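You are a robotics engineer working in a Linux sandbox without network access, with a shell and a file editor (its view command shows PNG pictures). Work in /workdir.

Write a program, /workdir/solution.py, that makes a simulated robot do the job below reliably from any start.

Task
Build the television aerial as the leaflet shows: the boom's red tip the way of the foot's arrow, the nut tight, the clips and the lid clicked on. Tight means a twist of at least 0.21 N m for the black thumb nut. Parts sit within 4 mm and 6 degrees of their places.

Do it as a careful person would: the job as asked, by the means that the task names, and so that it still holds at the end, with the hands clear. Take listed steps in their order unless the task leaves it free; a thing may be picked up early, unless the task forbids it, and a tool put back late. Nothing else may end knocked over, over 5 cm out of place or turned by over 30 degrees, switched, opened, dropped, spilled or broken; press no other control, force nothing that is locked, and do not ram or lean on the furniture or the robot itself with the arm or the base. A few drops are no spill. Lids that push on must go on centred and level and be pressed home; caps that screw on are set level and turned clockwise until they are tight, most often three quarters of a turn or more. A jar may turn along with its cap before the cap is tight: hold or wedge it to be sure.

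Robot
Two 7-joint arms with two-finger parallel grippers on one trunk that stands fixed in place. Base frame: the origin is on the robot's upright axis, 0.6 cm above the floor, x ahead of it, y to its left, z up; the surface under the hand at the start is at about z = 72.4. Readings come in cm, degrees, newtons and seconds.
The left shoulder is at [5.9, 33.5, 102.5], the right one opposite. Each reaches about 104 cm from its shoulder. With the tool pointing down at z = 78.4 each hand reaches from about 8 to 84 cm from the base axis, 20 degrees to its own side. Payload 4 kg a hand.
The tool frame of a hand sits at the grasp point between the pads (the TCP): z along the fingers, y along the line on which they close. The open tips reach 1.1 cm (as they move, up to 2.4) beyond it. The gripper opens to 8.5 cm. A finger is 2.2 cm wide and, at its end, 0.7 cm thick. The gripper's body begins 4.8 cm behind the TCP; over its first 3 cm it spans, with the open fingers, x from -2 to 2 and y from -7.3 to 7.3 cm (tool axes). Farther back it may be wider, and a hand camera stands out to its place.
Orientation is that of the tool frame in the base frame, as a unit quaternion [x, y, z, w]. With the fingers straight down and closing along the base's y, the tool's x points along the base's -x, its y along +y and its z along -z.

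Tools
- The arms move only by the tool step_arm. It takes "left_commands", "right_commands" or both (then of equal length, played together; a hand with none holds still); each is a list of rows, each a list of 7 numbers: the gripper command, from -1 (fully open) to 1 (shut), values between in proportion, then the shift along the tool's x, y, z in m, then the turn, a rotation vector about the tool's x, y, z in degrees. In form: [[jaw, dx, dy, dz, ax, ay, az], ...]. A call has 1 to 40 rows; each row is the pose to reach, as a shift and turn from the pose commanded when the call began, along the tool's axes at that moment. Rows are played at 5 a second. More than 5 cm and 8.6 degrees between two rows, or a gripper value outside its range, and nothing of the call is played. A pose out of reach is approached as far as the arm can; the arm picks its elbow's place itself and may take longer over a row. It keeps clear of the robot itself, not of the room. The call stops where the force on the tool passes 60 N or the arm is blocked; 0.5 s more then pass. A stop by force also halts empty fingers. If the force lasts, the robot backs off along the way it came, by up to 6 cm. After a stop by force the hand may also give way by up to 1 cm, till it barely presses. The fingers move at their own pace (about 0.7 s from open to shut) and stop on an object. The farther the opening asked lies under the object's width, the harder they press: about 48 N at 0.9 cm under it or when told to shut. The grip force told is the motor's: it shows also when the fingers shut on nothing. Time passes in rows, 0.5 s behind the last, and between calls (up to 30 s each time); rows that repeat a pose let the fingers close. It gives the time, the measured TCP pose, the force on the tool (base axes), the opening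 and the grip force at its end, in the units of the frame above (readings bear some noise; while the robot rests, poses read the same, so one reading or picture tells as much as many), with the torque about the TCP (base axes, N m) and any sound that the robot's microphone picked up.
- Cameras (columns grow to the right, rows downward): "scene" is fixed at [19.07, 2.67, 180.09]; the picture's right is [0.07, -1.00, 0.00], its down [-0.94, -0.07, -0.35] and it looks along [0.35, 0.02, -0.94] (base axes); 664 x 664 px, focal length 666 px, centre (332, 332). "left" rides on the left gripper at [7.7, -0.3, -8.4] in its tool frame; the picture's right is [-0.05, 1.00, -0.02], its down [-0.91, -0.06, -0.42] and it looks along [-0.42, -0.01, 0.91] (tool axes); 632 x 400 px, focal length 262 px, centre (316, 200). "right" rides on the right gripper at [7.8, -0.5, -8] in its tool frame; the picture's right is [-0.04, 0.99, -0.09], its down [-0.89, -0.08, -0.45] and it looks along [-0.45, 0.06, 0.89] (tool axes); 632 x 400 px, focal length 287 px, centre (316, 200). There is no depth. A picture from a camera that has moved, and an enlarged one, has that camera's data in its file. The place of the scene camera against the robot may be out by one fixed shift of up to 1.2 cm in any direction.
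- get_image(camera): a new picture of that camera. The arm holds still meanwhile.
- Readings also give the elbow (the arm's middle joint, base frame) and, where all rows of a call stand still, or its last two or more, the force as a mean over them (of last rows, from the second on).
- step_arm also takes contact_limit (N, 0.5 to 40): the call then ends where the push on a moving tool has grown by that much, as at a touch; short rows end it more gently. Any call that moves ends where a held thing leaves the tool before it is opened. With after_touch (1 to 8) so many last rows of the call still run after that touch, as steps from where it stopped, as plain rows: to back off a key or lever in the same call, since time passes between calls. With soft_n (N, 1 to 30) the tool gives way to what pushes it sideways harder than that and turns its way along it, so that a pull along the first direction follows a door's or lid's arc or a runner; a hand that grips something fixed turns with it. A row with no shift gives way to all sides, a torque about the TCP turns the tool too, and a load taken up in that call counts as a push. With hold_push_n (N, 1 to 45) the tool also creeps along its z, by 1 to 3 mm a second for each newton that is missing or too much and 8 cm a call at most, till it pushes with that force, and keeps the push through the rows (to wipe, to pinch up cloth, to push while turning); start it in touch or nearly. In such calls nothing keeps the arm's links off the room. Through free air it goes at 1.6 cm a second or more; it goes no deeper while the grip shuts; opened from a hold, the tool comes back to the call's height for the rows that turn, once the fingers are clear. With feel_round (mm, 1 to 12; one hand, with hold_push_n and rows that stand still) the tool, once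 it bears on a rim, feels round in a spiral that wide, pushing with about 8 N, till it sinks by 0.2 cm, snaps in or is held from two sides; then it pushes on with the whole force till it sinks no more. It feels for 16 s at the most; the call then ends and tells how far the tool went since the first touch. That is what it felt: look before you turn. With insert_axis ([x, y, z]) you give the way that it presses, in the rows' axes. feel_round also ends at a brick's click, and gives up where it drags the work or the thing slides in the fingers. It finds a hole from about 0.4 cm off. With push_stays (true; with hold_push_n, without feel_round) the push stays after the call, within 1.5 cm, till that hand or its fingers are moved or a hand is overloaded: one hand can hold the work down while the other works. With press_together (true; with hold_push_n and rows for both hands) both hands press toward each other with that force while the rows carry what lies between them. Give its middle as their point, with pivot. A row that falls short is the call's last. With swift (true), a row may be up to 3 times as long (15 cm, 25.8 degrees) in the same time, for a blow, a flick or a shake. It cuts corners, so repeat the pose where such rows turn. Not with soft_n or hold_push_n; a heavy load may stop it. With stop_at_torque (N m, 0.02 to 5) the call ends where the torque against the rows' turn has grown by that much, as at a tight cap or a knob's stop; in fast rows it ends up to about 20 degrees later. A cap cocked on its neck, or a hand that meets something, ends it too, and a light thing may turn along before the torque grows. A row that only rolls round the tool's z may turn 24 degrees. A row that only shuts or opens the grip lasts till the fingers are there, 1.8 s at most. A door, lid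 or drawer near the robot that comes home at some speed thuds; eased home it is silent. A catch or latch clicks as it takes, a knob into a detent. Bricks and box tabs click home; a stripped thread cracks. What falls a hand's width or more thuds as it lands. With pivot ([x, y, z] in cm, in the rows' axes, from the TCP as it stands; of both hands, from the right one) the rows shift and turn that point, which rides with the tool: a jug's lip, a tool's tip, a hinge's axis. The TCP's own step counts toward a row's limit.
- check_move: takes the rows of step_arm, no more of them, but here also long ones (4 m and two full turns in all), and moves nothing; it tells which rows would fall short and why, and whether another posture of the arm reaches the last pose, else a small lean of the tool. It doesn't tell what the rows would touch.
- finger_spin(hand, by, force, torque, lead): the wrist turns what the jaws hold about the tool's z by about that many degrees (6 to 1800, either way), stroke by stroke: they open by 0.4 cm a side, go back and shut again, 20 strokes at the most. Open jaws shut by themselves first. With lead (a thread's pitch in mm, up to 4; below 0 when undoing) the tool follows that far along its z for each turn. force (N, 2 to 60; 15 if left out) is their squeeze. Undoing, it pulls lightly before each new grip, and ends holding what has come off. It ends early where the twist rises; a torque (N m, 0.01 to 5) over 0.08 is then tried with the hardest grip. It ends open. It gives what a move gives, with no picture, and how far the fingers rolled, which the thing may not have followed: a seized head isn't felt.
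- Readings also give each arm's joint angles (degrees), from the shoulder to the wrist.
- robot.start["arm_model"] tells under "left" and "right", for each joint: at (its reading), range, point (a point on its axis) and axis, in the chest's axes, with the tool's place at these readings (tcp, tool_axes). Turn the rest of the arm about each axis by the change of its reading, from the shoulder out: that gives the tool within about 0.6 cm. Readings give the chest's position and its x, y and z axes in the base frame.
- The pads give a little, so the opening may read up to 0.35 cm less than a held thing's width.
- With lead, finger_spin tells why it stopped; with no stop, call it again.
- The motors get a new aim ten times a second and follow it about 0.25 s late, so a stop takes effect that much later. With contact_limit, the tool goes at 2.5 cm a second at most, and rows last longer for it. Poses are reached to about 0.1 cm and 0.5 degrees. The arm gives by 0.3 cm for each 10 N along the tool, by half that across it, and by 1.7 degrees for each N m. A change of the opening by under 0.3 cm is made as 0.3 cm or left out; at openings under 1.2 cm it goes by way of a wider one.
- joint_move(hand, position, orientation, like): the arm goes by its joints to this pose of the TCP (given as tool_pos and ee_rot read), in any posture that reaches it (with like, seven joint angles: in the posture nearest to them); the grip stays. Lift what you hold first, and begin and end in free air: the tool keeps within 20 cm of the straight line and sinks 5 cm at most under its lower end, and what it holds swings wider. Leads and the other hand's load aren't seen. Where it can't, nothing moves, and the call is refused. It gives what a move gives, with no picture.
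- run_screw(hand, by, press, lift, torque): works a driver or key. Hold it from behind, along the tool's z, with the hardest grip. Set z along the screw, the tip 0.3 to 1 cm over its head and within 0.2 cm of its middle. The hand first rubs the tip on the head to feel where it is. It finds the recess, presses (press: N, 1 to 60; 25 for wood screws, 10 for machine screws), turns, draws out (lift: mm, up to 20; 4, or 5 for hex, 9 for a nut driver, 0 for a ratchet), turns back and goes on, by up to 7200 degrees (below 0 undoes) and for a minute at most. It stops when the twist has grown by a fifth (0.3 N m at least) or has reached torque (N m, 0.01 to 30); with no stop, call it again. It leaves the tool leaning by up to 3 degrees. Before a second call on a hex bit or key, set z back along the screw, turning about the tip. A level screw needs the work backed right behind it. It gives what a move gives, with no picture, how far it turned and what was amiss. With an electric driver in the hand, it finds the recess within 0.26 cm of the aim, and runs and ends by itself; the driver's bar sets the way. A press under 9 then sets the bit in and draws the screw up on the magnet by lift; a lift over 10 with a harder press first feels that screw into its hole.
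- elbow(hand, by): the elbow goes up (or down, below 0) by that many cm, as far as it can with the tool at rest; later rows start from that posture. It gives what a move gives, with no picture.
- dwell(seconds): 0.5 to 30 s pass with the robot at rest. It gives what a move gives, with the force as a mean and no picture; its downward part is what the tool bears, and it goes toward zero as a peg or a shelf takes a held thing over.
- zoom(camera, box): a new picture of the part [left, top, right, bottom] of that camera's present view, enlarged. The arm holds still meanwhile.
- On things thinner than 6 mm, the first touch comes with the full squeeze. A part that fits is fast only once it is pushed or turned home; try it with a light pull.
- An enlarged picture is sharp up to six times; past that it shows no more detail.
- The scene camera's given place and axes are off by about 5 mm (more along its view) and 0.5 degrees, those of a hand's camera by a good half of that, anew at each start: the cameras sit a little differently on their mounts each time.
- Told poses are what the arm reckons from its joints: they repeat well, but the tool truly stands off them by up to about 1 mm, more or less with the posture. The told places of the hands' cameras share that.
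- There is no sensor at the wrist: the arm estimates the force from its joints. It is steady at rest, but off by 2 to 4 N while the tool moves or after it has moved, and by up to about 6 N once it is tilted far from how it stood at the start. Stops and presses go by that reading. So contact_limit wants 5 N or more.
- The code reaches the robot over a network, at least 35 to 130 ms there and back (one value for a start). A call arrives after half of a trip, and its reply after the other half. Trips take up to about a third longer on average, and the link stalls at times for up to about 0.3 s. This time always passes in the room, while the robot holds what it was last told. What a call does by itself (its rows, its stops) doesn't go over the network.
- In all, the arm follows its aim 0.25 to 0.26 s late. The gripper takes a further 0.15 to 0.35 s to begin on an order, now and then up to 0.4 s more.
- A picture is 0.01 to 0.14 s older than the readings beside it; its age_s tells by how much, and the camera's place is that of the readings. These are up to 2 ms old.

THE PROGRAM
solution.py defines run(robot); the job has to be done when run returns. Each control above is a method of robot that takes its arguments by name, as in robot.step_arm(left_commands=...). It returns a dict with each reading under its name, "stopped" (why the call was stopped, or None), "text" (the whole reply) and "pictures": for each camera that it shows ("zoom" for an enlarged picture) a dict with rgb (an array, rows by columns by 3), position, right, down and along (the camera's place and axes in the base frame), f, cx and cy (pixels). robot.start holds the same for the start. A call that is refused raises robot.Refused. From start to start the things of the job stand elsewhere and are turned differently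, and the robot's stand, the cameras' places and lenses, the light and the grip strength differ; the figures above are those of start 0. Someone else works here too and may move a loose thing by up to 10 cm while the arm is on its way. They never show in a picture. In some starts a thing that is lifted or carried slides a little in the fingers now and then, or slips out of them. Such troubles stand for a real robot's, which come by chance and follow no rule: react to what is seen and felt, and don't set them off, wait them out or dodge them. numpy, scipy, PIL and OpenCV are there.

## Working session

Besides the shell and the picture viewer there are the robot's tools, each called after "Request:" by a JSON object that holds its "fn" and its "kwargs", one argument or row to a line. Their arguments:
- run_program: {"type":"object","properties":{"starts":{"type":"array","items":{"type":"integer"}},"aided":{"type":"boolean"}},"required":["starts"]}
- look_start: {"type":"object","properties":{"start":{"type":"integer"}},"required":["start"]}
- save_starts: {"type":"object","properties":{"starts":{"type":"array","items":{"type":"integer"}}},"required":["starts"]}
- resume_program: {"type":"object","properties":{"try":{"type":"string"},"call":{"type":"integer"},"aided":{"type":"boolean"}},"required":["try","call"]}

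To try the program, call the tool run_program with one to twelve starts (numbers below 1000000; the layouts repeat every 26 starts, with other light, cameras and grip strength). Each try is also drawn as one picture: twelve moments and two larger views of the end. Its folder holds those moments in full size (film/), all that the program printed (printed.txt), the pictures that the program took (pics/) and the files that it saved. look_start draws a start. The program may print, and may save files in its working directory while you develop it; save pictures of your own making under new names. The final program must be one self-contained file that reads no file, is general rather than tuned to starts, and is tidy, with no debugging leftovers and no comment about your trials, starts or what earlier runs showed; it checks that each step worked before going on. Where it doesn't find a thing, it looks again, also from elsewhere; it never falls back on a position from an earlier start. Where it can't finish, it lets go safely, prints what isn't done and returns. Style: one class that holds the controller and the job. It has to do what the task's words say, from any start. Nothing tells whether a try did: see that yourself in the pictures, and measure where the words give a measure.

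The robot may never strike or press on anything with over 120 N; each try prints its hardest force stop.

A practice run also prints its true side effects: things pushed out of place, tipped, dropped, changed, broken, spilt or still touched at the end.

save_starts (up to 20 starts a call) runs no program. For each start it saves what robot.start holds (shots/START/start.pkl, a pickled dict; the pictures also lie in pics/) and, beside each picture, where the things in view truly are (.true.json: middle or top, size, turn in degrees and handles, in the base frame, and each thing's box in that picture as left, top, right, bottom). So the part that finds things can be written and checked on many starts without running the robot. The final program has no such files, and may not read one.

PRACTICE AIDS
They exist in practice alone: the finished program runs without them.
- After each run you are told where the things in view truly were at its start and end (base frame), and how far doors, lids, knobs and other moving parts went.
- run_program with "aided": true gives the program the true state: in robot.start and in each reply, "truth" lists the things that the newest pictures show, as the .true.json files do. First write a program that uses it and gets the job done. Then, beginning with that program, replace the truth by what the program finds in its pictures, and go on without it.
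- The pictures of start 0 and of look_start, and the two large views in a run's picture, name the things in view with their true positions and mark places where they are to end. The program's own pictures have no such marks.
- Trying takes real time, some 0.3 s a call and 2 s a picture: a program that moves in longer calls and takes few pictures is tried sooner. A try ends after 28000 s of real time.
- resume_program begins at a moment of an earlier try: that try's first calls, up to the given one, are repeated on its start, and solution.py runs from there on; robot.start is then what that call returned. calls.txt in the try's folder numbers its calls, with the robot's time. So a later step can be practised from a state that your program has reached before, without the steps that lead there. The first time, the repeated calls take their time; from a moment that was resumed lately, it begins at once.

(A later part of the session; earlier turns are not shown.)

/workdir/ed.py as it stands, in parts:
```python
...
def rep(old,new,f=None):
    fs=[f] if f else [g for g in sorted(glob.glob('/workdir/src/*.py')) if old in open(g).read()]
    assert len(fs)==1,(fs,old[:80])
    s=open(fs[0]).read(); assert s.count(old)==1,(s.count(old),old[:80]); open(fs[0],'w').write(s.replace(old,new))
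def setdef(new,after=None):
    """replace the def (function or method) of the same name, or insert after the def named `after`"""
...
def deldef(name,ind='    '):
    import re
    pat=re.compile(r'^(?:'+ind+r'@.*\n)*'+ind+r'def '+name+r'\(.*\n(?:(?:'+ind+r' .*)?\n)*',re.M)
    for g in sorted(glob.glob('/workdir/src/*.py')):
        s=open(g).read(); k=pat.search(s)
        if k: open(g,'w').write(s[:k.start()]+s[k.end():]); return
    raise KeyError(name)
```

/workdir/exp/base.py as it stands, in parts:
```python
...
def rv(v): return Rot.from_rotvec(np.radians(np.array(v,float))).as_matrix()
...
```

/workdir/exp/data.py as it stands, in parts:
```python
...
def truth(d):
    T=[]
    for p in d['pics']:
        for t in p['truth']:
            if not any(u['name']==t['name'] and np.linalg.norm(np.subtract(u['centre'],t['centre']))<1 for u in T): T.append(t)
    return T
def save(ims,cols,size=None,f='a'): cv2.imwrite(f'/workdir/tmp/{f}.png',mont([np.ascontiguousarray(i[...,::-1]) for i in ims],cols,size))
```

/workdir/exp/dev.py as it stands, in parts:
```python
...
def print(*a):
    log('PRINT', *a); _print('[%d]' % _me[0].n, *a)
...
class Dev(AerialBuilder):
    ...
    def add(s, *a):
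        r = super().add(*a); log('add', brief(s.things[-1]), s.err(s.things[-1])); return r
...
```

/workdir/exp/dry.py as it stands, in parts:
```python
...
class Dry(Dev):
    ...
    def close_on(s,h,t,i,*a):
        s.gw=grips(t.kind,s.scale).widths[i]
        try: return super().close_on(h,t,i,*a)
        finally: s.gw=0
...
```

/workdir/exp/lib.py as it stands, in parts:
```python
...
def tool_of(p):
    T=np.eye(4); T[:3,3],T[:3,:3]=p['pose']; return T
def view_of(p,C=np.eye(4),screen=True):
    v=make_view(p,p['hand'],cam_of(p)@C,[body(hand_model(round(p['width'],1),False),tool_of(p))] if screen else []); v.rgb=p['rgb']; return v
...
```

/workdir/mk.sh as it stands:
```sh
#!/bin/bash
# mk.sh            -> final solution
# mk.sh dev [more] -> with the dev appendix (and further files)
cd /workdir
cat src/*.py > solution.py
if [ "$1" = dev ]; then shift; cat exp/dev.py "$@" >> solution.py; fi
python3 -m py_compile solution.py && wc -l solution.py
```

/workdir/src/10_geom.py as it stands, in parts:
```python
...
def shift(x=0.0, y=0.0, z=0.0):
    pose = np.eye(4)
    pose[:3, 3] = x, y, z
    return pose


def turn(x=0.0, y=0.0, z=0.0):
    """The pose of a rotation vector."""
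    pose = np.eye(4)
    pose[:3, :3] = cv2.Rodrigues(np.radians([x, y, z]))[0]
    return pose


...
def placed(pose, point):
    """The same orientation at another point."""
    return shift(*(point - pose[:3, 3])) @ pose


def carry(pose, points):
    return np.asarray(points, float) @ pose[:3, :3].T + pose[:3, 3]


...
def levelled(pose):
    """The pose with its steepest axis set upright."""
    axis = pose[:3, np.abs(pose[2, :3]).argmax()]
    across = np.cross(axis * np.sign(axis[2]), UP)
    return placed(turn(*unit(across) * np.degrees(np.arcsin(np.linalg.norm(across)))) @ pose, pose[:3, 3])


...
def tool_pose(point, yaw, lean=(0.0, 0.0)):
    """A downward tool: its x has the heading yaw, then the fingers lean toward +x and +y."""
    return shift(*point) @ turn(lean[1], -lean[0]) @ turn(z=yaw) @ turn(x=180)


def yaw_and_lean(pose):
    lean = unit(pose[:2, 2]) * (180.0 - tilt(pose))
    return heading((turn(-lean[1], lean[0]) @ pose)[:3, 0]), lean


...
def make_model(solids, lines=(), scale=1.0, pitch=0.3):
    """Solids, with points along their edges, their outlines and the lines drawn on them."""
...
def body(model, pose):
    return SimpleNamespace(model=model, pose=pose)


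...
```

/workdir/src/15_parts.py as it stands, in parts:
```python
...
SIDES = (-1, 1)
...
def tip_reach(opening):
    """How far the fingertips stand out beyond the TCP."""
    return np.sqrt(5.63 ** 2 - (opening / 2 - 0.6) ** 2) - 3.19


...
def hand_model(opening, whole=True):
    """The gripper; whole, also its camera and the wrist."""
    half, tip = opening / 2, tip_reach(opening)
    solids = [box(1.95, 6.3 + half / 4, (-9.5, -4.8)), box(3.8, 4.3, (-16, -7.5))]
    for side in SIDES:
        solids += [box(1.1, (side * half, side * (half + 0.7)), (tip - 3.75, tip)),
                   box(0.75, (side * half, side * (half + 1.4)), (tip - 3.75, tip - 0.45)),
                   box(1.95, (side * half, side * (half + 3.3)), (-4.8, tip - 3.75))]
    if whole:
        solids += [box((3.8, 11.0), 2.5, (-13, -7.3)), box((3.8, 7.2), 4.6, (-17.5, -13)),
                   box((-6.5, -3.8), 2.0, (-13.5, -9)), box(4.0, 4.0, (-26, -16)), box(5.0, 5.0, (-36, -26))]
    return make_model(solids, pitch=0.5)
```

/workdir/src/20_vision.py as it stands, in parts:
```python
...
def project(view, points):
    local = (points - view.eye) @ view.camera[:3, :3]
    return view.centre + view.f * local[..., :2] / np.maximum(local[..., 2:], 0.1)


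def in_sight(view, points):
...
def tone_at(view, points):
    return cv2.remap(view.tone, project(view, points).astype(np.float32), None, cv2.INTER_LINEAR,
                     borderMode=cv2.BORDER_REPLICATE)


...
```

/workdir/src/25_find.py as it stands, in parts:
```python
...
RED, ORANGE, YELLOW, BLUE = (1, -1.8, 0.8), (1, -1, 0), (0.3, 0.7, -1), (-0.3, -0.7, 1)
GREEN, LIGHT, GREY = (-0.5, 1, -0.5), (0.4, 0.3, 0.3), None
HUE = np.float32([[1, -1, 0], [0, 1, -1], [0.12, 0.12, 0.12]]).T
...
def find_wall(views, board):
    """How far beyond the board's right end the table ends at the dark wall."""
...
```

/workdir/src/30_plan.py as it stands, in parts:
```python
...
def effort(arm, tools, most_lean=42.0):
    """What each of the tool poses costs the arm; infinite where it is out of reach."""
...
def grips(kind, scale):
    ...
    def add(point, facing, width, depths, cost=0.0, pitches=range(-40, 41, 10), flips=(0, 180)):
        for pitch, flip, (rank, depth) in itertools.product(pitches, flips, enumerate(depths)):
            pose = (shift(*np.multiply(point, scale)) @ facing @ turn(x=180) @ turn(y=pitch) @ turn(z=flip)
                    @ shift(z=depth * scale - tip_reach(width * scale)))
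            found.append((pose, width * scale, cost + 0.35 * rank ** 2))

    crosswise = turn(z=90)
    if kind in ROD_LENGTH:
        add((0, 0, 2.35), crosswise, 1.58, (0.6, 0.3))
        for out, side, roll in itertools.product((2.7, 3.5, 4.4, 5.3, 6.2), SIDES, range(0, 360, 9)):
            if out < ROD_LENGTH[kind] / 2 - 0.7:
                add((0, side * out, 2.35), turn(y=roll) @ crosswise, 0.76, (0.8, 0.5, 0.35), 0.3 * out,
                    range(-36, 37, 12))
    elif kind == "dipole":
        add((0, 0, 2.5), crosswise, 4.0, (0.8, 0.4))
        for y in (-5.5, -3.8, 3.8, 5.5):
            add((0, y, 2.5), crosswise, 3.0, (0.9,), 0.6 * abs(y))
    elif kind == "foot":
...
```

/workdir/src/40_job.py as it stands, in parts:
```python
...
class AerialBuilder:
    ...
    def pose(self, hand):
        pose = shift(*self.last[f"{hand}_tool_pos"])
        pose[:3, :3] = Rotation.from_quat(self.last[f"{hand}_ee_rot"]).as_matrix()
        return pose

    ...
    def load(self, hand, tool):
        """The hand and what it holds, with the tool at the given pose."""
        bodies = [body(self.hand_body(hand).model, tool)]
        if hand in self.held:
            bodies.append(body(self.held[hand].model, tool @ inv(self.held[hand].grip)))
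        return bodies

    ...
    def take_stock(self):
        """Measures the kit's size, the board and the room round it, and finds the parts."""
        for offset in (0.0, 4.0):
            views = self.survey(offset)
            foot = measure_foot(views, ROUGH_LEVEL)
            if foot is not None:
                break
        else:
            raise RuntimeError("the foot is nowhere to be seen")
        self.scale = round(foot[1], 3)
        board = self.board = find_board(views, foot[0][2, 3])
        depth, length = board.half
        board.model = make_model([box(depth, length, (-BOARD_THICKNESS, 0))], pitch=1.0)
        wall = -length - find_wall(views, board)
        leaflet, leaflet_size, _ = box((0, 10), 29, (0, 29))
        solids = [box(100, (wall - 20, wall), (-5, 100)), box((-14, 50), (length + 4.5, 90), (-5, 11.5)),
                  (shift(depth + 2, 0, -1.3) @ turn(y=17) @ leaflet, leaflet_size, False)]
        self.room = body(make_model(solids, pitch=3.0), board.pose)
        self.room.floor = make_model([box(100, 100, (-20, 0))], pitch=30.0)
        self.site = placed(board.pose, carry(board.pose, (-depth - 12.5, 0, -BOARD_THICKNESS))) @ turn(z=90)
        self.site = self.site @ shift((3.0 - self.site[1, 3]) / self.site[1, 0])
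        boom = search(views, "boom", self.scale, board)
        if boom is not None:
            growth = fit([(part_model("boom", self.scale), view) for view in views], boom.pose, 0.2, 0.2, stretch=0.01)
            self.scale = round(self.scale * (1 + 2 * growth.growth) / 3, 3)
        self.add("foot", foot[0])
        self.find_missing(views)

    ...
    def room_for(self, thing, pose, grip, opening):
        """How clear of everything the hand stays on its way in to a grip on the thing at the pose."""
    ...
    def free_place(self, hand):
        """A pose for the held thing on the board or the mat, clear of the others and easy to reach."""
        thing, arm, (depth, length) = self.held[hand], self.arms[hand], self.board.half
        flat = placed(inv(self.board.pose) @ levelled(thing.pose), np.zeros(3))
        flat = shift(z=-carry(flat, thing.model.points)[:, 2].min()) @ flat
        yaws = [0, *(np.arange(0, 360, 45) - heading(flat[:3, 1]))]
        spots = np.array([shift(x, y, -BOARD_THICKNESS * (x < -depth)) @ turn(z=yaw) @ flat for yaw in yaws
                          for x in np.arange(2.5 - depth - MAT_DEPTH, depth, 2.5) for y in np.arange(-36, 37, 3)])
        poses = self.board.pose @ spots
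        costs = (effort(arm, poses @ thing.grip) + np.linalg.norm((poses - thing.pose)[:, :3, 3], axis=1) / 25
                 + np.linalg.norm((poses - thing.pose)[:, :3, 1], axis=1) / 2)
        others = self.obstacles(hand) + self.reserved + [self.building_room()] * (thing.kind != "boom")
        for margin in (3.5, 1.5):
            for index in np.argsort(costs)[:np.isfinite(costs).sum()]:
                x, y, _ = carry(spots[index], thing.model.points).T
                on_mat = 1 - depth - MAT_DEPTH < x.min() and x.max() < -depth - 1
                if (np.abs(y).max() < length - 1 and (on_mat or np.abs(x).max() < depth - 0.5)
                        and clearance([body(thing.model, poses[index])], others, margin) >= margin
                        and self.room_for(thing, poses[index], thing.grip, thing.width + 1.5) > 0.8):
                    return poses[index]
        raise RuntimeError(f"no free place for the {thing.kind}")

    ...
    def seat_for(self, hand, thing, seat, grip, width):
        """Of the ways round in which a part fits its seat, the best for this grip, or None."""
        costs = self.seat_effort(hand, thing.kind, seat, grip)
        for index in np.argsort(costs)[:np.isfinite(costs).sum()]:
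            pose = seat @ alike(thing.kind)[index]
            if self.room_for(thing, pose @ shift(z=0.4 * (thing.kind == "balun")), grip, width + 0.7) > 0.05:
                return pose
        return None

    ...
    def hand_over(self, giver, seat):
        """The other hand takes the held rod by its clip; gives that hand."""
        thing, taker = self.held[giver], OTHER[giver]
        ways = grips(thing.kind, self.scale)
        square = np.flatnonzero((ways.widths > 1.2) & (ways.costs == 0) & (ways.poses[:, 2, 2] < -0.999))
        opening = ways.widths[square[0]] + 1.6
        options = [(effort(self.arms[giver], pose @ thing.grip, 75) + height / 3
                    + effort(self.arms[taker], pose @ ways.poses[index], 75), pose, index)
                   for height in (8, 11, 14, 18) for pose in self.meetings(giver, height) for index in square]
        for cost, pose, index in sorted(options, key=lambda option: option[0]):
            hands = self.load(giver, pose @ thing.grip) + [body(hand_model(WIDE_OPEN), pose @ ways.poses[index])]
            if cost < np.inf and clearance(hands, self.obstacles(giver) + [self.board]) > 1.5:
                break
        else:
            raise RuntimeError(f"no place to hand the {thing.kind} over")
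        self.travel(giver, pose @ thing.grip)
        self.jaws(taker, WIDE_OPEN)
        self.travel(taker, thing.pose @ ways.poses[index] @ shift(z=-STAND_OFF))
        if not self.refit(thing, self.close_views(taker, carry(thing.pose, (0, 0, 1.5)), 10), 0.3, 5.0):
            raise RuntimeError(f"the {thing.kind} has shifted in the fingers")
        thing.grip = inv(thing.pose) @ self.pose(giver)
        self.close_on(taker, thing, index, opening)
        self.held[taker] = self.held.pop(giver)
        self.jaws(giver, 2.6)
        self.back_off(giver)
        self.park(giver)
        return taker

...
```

View /workdir/tmp/a.png

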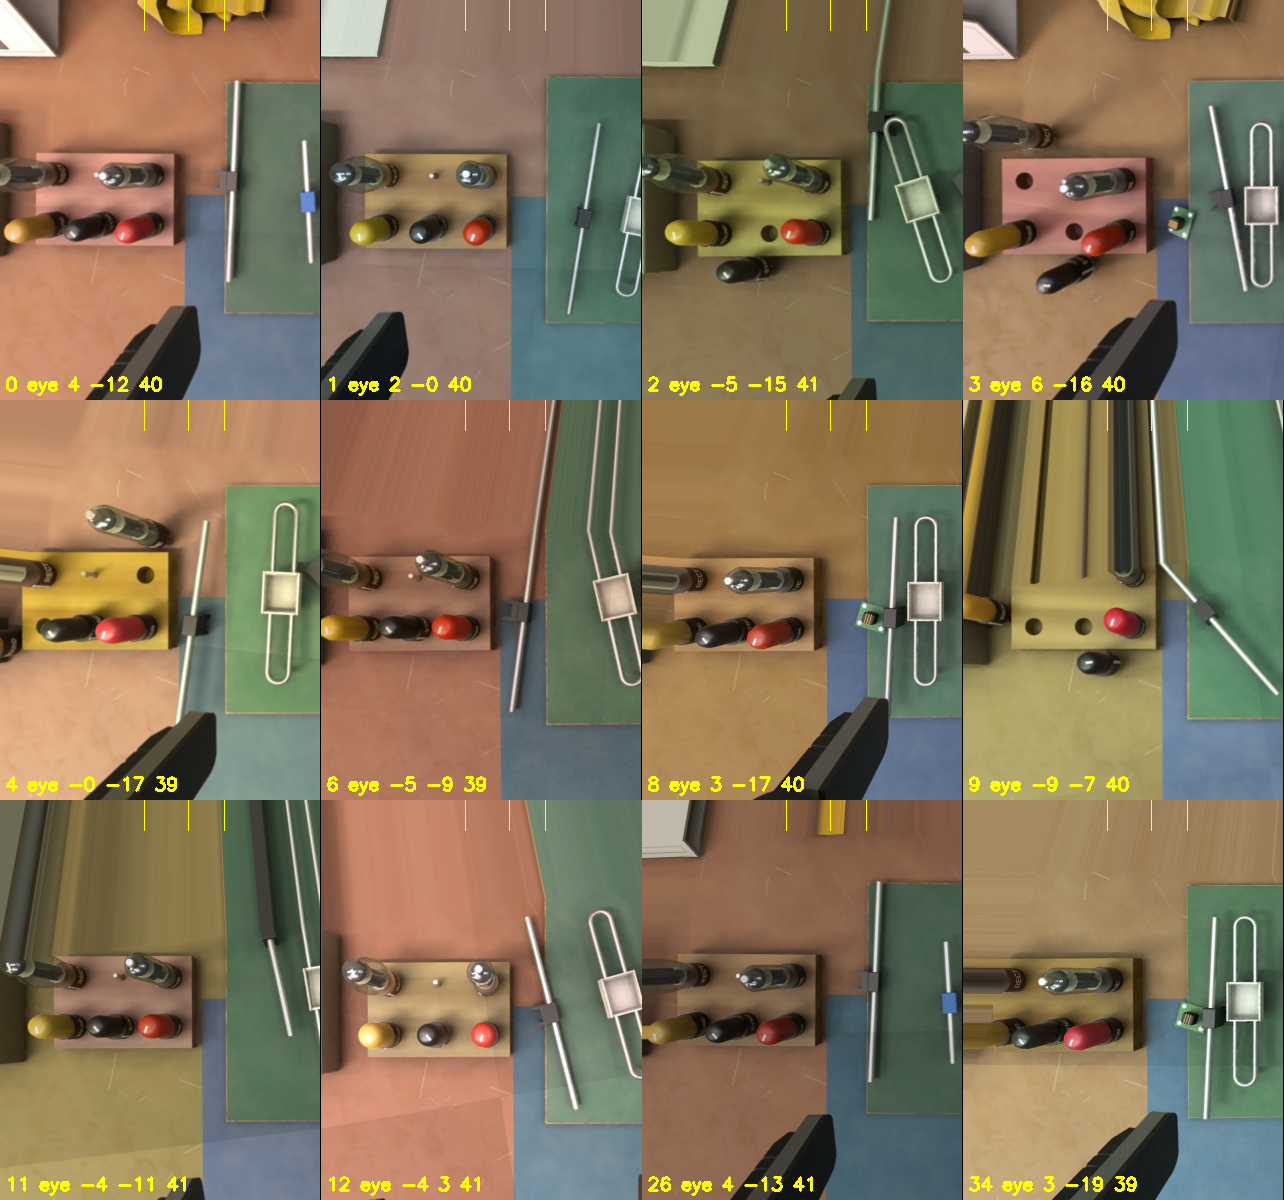

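```bash
cd /workdir && python3 - <<'EOF'
from ed import *
setdef('''
def find_border(views, board, side, beyond, colour):
    """At which of the distances beyond one end of the board the table's look changes most toward the colour."""
    grid = np.stack(np.meshgrid(np.arange(-30, -2, 0.5), side * (board.half[1] + beyond), -1.0), -1)[:, :, 0]
    points = carry(board.pose, grid)
    change = sum(ndimage.gaussian_filter1d(tone_at(view, points) @ np.float32(colour), 3, axis=0, order=1)
                 * in_sight(view, points.reshape(-1, 3)).reshape(grid.shape[:2]) for view in views)
    return side * (board.half[1] + np.median(beyond[change.argmax(0)]))


def find_room(views, board):
    """What the hands keep out of: the wall on the right, the leaflet behind, the valves past the mat's left end."""
    wall = find_border(views, board, -1, np.arange(9, 25, 0.2), DARK)
    mat = find_border(views, board, 1, np.arange(0.5, 9, 0.1), ORANGE)
    leaflet, leaflet_size, _ = box((0, 10), 29, (0, 29))
    solids = [box(100, (wall - 20, wall), (-5, 100)),
              (shift(board.half[0] + 2, 0, -1.3) @ turn(y=17) @ leaflet, leaflet_size, False),
              box(10.2, (mat + 0.4, 90), (-5, 0.5)), box((-10.2, -6), (mat + 0.6, 90), (-5, 7.3)),
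              box((-6, 0), (mat + 1.7, 90), (-5, 7.3)), box((0, 5), (mat + 1.7, 90), (-5, 10.6)),
              box((5, 10.2), (mat + 0.6, 90), (-5, 10.6)), box((-11, 50), (mat + 12, 90), (-5, 13))]
    return body(make_model(solids, pitch=2.0), board.pose)
''',after='find_wall')
deldef('find_wall','')
rep("GREEN, LIGHT, GREY = (-0.5, 1, -0.5), (0.4, 0.3, 0.3), None","GREEN, LIGHT, DARK, GREY = (-0.5, 1, -0.5), (0.4, 0.3, 0.3), (-0.4, -0.3, -0.3), None")
rep("""        wall = -length - find_wall(views, board)
        leaflet, leaflet_size, _ = box((0, 10), 29, (0, 29))
        solids = [box(100, (wall - 20, wall), (-5, 100)), box((-14, 50), (length + 4.5, 90), (-5, 11.5)),
                  (shift(depth + 2, 0, -1.3) @ turn(y=17) @ leaflet, leaflet_size, False)]
        self.room = body(make_model(solids, pitch=3.0), board.pose)
""","""        self.room = find_room(views, board)
""")
rep("itertools.product((2.7, 3.5, 4.4, 5.3, 6.2), SIDES","itertools.product((2.7, 3.5, 4.4, 5.3, 6.2, 8.5, 11.0), SIDES")
EOF
cd exp && cat > t12.py <<'EOF'
from refine import *
CAL=pickle.load(open('cal.pkl','rb'))
ims=[]
for s in [0,1,2,3,4,6,8,9,11,12,26,34]:
    d=load(s); st=pickle.load(open(f'/workdir/tmp/st{s}.pkl','rb')); b=st['board']; B=b.pose; L=b.half[1]
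    V=[view_of(p,CAL[s,p['hand']]) for p in d['pics'] if p['tag']=='survey']
    fl=st['room'].floor; st['room']=find_room(V,b); st['room'].floor=fl; pickle.dump(st,open(f'/workdir/tmp/st{s}.pkl','wb'))
    w=find_border(V,b,-1,np.arange(9,25,.2),DARK); m=find_border(V,b,1,np.arange(.5,9,.1),ORANGE)
    T=truth(d); rv=[t for t in T if t['name']=='red valve'][0]
    print(s,'mat %.1f'%(m-L),'valve-mat %.1f'%(carry(inv(B),rv['centre'])[1]-m),'wall %.1f'%w,carry(B,[[0,w,0],[-40,w,0]])[:,:2].ravel())
    c=carry(B,(-15,w,0)); v=min(V,key=lambda v:np.linalg.norm((v.eye-c)[:2]))
    im=v.rgb.copy(); u=project(v,carry(B,[[-40,w,-1.3],[20,w,-1.3]])).astype(int); cv2.line(im,tuple(u[0]),tuple(u[1]),(255,255,0),2); ims.append(cv2.resize(im,None,fx=.33,fy=.33,interpolation=cv2.INTER_AREA))
save(ims,3)
EOF
python3 t12.py
```

```text
0 mat 6.2 valve-mat 3.1 wall -57.1 [ 61.55 -48.59  21.55 -48.41]
1 mat 4.6 valve-mat 3.1 wall -57.4 [ 59.38 -62.82  19.41 -61.25]
2 mat 2.9 valve-mat 2.9 wall -60.9 [ 72.64 -48.72  32.65 -49.59]
3 mat 4.8 valve-mat 2.9 wall -57.6 [ 66.12 -46.59  26.23 -49.55]
4 mat 6.5 valve-mat 2.9 wall -57.2 [ 73.18 -42.42  33.38 -46.42]
6 mat 6.1 valve-mat 3.1 wall -57.6 [ 63.83 -51.56  23.9  -49.29]
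8 mat 5.7 valve-mat 3.3 wall -57.1 [ 69.75 -42.48  29.91 -46.14]
9 mat 3.8 valve-mat 2.9 wall -57.1 [ 64.67 -55.56  24.86 -51.73]
11 mat 3.6 valve-mat 3.1 wall -57.3 [ 63.79 -52.34  23.86 -49.89]
12 mat 5.7 valve-mat 3.1 wall -55.7 [ 61.87 -63.66  22.   -60.52]
26 mat 6.1 valve-mat 3.3 wall -56.8 [ 61.13 -48.37  21.13 -48.02]
34 mat 5.8 valve-mat 2.8 wall -57.6 [ 69.4  -42.99  29.56 -46.47]
```

View /workdir/tmp/a.png

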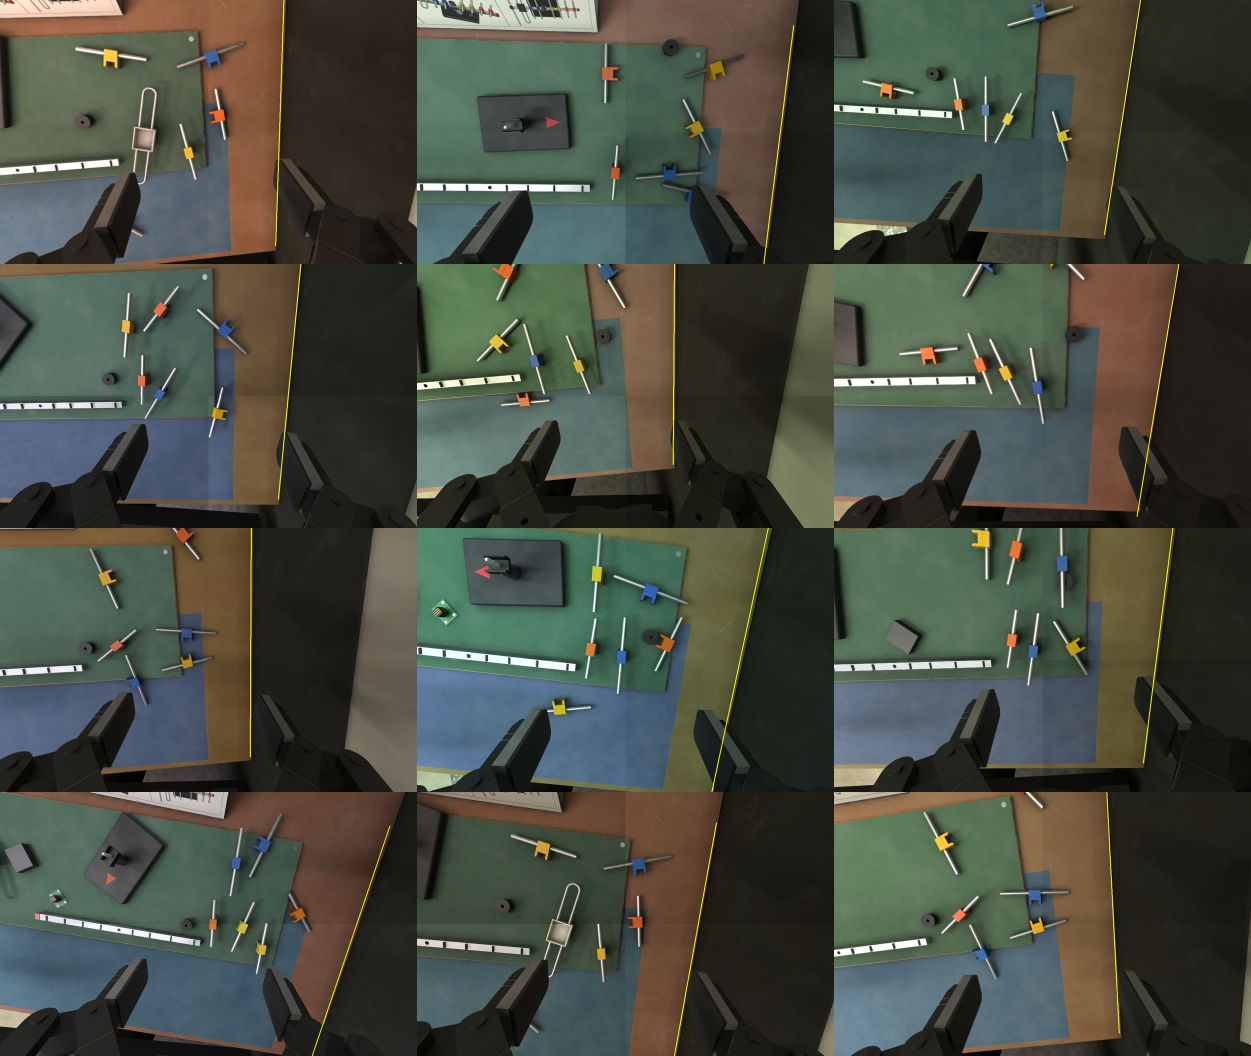

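```bash
cd /workdir && sed -i 's/mat + 1.7/mat + 1.3/g; s/mat + 0.6/mat + 0.3/g; s/mat + 0.4/mat/g' src/25_find.py && cd exp && (OMP_NUM_THREADS=1 timeout 570 python3 dry.py 0 1 2 3 > ../tmp/o1 2>&1 & OMP_NUM_THREADS=1 timeout 570 python3 dry.py 4 8 9 11 > ../tmp/o2 2>&1; wait; cat ../tmp/o1 ../tmp/o2 | grep -v "^  \|Traceback" | uniq -c)
```

```text
      1 0 stage 14 calls 361 t 762 cpu 19 lim 0
      1 the blue can't be seated as it is held; trying again
      1 no free place for the blue
      1 the blue can't be seated as it is held; trying again
      1 no free way for the right hand
      1 no free way for the right hand; trying again
      1 no free way for the right hand
      1 no free way for the right hand; trying again
      1 no free place for the blue
      1 no free way for the left hand; trying again
      1 no free place for the blue
      1 RuntimeError: too many setbacks
      1 
      1 1 stage 10 calls 224 t 493 cpu 14 lim 0
      1 the blue can't be seated as it is held; trying again
      1 no free place for the blue
      1 no free way for the right hand; trying again
      1 2 stage 14 calls 346 t 733 cpu 20 lim 0
      1 the blue can't be seated as it is held; trying again
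      1 no free place for the blue
      1 the blue can't be seated as it is held; trying again
      1 no free way for the right hand
      1 no free way for the right hand; trying again
      1 no free way for the right hand
      1 no free way for the right hand; trying again
      1 no free place for the blue
      1 the fingers missed the blue; trying again
      1 no free place for the blue
      1 RuntimeError: too many setbacks
      1 
      1 3 stage 10 calls 225 t 475 cpu 26 lim 0
      1 the blue can't be seated as it is held; trying again
      1 no free place for the blue
      1 the blue can't be seated as it is held; trying again
      1 no free way for the right hand
      1 no free way for the right hand; trying again
      1 no free way for the right hand
      1 no free way for the right hand; trying again
      1 no free way for the right hand
      1 no free way for the right hand; trying again
      1 no free place for the blue
      1 RuntimeError: too many setbacks
      1 
      1 4 stage 10 calls 215 t 465 cpu 35 lim 0
      1 no free place for the blue; trying again
      1 no free place for the blue
      1 no free place for the blue; trying again
      1 no free place for the blue
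      1 no way to grip the nut; trying again
      1 no free place for the blue
      1 no way to grip the nut; trying again
      1 no free place for the blue
      1 no way to grip the nut; trying again
      1 no free place for the blue
      1 no way to grip the nut; trying again
      1 no free place for the blue
      1 no way to grip the nut; trying again
      1 no free place for the blue
      1 RuntimeError: too many setbacks
      1 
      1 8 stage 4 calls 76 t 166 cpu 70 lim 0
      1 the blue can't be seated as it is held; trying again
      1 9 stage 14 calls 343 t 730 cpu 20 lim 0
      1 11 stage 14 calls 324 t 679 cpu 14 lim 0
```

```bash
cd /workdir && grep -B22 -A12 -m1 "RAISE" tmp/dry/1/log.txt | cut -c1-150; grep -B12 -A3 -m1 "RAISE" tmp/dry/8/log.txt | cut -c1-150
```

```text
 187  411.5      . step_ r 9 {'contact_limit': 6.0} T(47.02 -48.91 76.81 y-105 l-10,2) F [0.0, 0.0, 0.0] Tz 0.0 w 2.21 g 0.2 J [36, 26, 74, 89, -25, 8
 188  412.6      . step_ r 2  T(47.02 -48.91 76.81 y-105 l-10,2) F [0.0, 0.0, 0.0] Tz 0.0 w 0.71 g 0.2 J [36, 26, 74, 89, -25, 84, -141] tw-87 E [22, 
 188  412.6    < take right cpu 0.2
 189  414.5    . step_ r 6  T(47.02 -48.91 80.81 y-105 l-10,2) F [0.0, 0.0, 0.0] Tz 0.0 w 0.71 g 0.2 J [36, 26, 74, 89, -25, 84, -141] tw-87 E [22, -2
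 189  414.5    > hand_over right P(34.01 -0.19 79.16 y87.7 t0.0)
 189  414.5     > travel right T(55.14 -0.09 84.65 y0 l0,36)
 190  419.0      . step_ r 19  T(55.14 -0.09 84.65 y0 l0,36) F [0.0, 0.0, 0.0] Tz 0.0 w 0.71 g 0.2 J [36, 26, 74, 89, -25, 84, -141] tw22 E [22, -23, 
 190  419.0     > travel left T(51.00 6.82 89.21 y0 l0,-45)
 191  421.9      . step_ l 11  T(51.00 6.82 89.21 y0 l0,-45) F [0.0, 0.0, 0.0] Tz 0.0 w 8.5 g 0.1 J [16, 35, -24, 64, 14, 84, 143] tw-40 E [29, 27, 13
 191  421.9     > close_on left blueP(51.00 -0.67 81.73 y90.0 t45.0) 18 3.08
 192  424.0      . step_ l 2  T(51.00 6.82 89.21 y0 l0,-45) F [0.0, 0.0, 0.0] Tz 0.0 w 3.08 g 0.1 J [16, 35, -24, 64, 14, 84, 143] tw-40 E [29, 27, 13
 193  425.7      . step_ l 5  T(51.00 4.20 86.59 y0 l0,-45) F [0.0, 0.0, 0.0] Tz 0.0 w 3.08 g 0.1 J [16, 35, -24, 64, 14, 84, 143] tw-42 E [29, 27, 13
 194  428.2      . step_ l 9 {'contact_limit': 6.0} T(51.00 2.22 84.61 y0 l0,-45) F [0.0, 0.0, 0.0] Tz 0.0 w 3.08 g 0.1 J [16, 35, -24, 64, 14, 84, 14
 195  429.3      . step_ l 2  T(51.00 2.22 84.61 y0 l0,-45) F [0.0, 0.0, 0.0] Tz 0.0 w 1.48 g 0.1 J [16, 35, -24, 64, 14, 84, 143] tw-45 E [29, 27, 13
 196  430.4     . step_ r 2  T(55.14 -0.09 84.65 y0 l0,36) F [0.0, 0.0, 0.0] Tz 0.0 w 2.6 g 0.2 J [36, 26, 74, 89, -25, 84, -141] tw22 E [22, -23, 140
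 197  432.3     . step_ r 6  T(55.14 -3.91 89.91 y0 l0,36) F [0.0, 0.0, 0.0] Tz 0.0 w 2.6 g 0.2 J [36, 26, 74, 89, -25, 84, -141] tw18 E [22, -23, 140
 197  432.3     > travel right T(62.00 -29.00 104.00 y0 l0,-0)
 198  434.8      . step_ r 9  T(62.00 -29.00 104.00 y0 l0,-0) F [0.0, 0.0, 0.0] Tz 0.0 w 2.6 g 0.2 J [36, 26, 74, 89, -25, 84, -141] tw-5 E [22, -23, 
 198  434.8    < hand_over left cpu 0.3
 198  434.8   < fetch left cpu 0.6
 198  434.8   > seat left [blue boom [-3.40 0 0.45] 1.10]
 198  434.8    > aim left [blue boom [-3.40 0 0.45] 1.10]
 198  434.8     RAISE the blue can't be seated as it is held
 198  434.8  > free_hands
 199  436.5   . step_ l 5  T(51.00 2.22 87.61 y0 l0,-45) F [0.0, 0.0, 0.0] Tz 0.0 w 1.48 g 0.1 J [16, 35, -24, 64, 14, 84, 143] tw-39 E [29, 27, 137] 
 199  436.5   > free_place left
 199  436.5    RAISE no free place for the blue
 199  436.5  > install [blue boom [-3.40 0 0.45] 1.10]
 199  436.5   > fetch blue P(34.01 -0.19 79.16 y87.7 t0.0)
 199  436.5    > plan_fetch blueP(51.00 -0.67 84.73 y90.0 t45.0) P(34.01 -0.19 79.16 y87.7 t0.0)
 199  436.5     > plan_grip blueP(51.00 -0.67 84.73 y90.0 t45.0) f
 199  436.5     < plan_grip [right 8247 2.21] cpu 0.1
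 199  436.5    < plan_fetch [right 8247 2.21] cpu 0.1
 199  436.5    > uncover blueP(51.00 -0.67 84.73 y90.0 t45.0) f
 199  436.5    > plan_fetch blueP(51.00 -0.67 84.73 y90.0 t45.0) P(34.01 -0.19 79.16 y87.7 t0.0)
   1    1.9      . step_ l 6  T(40.00 42.00 103.00 y0 l0,0) F [0.0, 0.0, 0.0] Tz 0.0 w 8.5 g 0.1 J [-22, 25, -35, 88, 15, 72, 165] tw-14 E [22, 40, 14
   1    1.9     > travel right T(50.17 -16.46 82.39 y13 l-3,-0)
   2    3.8      . step_ r 6  T(50.17 -16.46 82.39 y13 l-3,-0) F [0.0, 0.0, 0.0] Tz 0.0 w 8.5 g 0.1 J [3, 34, -35, 77, 19, 75, 142] tw-7 E [29, -32, 1
   2    3.8     > inspect right blueP(51.81 -13.69 74.68 y-77.1 t90.2)
   2    3.8     > close_on right blueP(51.81 -13.69 74.68 y-77.1 t90.2) 1308 2.24
   3    5.9      . step_ r 2  T(50.17 -16.46 82.39 y13 l-3,-0) F [0.0, 0.0, 0.0] Tz 0.0 w 2.24 g 0.1 J [3, 34, -35, 77, 19, 75, 142] tw-7 E [29, -32, 
   4    7.6      . step_ r 5  T(50.00 -16.48 78.69 y13 l-3,-0) F [0.0, 0.0, 0.0] Tz 0.0 w 2.24 g 0.1 J [3, 34, -35, 77, 19, 75, 142] tw-7 E [29, -32, 
   5   10.1      . step_ r 9 {'contact_limit': 6.0} T(49.87 -16.50 75.90 y13 l-3,-0) F [0.0, 0.0, 0.0] Tz 0.0 w 2.24 g 0.1 J [3, 34, -35, 77, 19, 75, 
   6   11.2      . step_ r 2  T(49.87 -16.50 75.90 y13 l-3,-0) F [0.0, 0.0, 0.0] Tz 0.0 w 0.74 g 0.1 J [3, 34, -35, 77, 19, 75, 142] tw-7 E [29, -32, 
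   6   11.2    < take right cpu 0.1
   7   13.1    . step_ r 6  T(49.87 -16.50 79.90 y13 l-3,-0) F [0.0, 0.0, 0.0] Tz 0.0 w 0.74 g 0.1 J [3, 34, -35, 77, 19, 75, 142] tw-7 E [29, -32, 13
   7   13.1    > free_place right
   7   13.1     RAISE no free place for the blue
   7   13.1  > free_hands
   8   14.8   . step_ r 5  T(49.87 -16.50 82.90 y13 l-3,-0) F [0.0, 0.0, 0.0] Tz 0.0 w 0.74 g 0.1 J [3, 34, -35, 77, 19, 75, 142] tw-7 E [29, -32, 138
   8   14.8   > free_place right
```

```bash
cd /workdir/exp && cat > t13.py <<'EOF'
from refine import *
CAL=pickle.load(open('cal.pkl','rb'))
d=load(1); ims=[]
for p in d['pics']:
    if p['tag']=='fingers' and p['hand']=='left':
        v=view_of(p,CAL[1,'left']); T=tool_of(p); w=p['width']; tip=tip_reach(w)
        ys=np.arange(-1,5,1/60); zs=np.arange(.5,-8,-1/60)
        g=np.stack(np.meshgrid(.7,w/2+ys,tip+zs,indexing='ij'),-1)[0].transpose(1,0,2)
        im=np.clip((np.exp(tone_at(v,carry(T,g)))-25)*1.8,0,255).astype('u1').copy()
        for y in range(0,5): cv2.line(im,((y+1)*60,0),((y+1)*60,600),(255,255,0),1)
        for z in range(0,8): cv2.line(im,(0,30+z*60),(400,30+z*60),(255,255,0),1)
        cv2.putText(im,str(w),(5,20),0,.6,(255,255,0),2); ims.append(im)
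save(ims,3)
EOF
python3 t13.py
```

```text
(no output)
```

View /workdir/tmp/a.png

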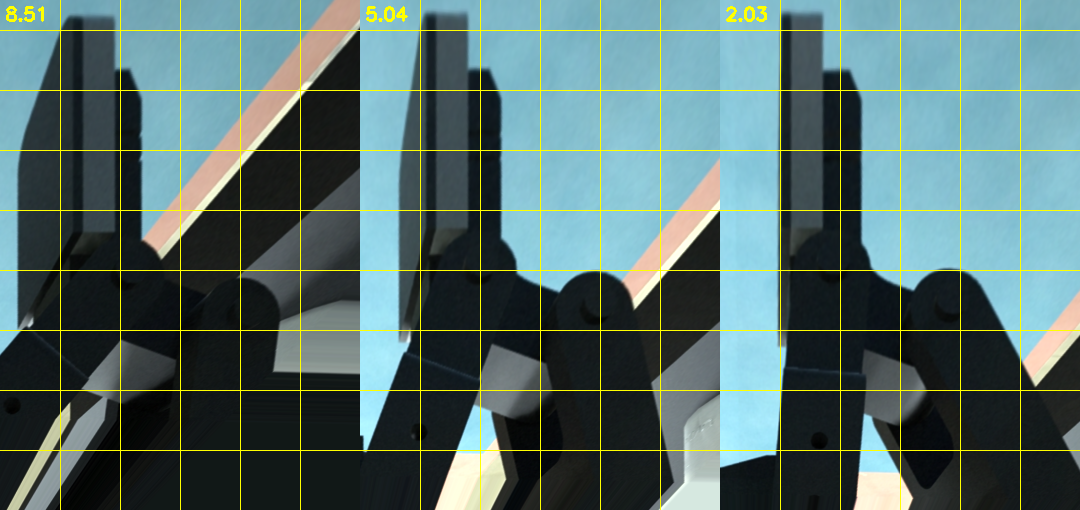

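```bash
cd /workdir && python3 - <<'EOF'
from ed import *
rep("(half + 1.4)), (tip - 3.75, tip - 0.45))","(half + 1.35)), (tip - 3.75, tip - 0.65))")
rep("add((0, 0, 2.35), crosswise, 1.58, (0.6, 0.3))","add((0, 0, 2.35), crosswise, 1.58, (0.6, 0.3, 0.1))")
rep("pose @ shift(z=0.4 * (thing.kind == \"balun\"))","pose @ shift(z=0.4 if thing.kind == \"balun\" else 0.1)")
rep("""        square = np.flatnonzero((ways.widths > 1.2) & (ways.costs == 0) & (ways.poses[:, 2, 2] < -0.999))
        opening = ways.widths[square[0]] + 1.6
        options = [(effort(self.arms[giver], pose @ thing.grip, 75) + height / 3
""","""        square = [index for index in np.flatnonzero((ways.widths > 1.2) & (ways.poses[:, 2, 2] < -0.999))
                  if self.seat_for(taker, thing, seat, ways.poses[index], ways.widths[index]) is not None]
        options = [(effort(self.arms[giver], pose @ thing.grip, 75) + height / 3 + ways.costs[index]
""")
rep("self.close_on(taker, thing, index, opening)","self.close_on(taker, thing, index, ways.widths[index] + 1.6)")
rep("""        flat = placed(inv(self.board.pose) @ levelled(thing.pose), np.zeros(3))
""","""        hanging = tool_pose(np.zeros(3), yaw_and_lean(self.pose(hand))[0]) @ inv(thing.grip)
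        flat = placed(inv(self.board.pose) @ levelled(hanging), np.zeros(3))
""")
rep("self.room_for(thing, poses[index], thing.grip, thing.width + 1.5) > 0.8","self.room_for(thing, shift(z=0.8) @ poses[index], thing.grip, thing.width + 1.5) > 0.8")
EOF
cd exp && (OMP_NUM_THREADS=1 timeout 570 python3 dry.py 1 2 3 26 > ../tmp/o1 2>&1 & OMP_NUM_THREADS=1 timeout 570 python3 dry.py 4 8 9 > ../tmp/o2 2>&1; wait; cat ../tmp/o1 ../tmp/o2 | grep -v "^  \|Traceback" | uniq -c); cd ..; ./mk.sh dev
```

```text
      1 1 stage 14 calls 342 t 732 cpu 14 lim 0
      5 no way to grip the orange; trying again
      1 RuntimeError: too many setbacks
      1 
      1 2 stage 14 calls 298 t 624 cpu 29 lim 0
      1 3 stage 14 calls 308 t 649 cpu 16 lim 0
      1 26 stage 14 calls 361 t 760 cpu 17 lim 0
      1 4 stage 14 calls 331 t 702 cpu 29 lim 0
      1 8 stage 14 calls 367 t 766 cpu 23 lim 0
      1 9 stage 14 calls 331 t 707 cpu 20 lim 0
1592 solution.py
```

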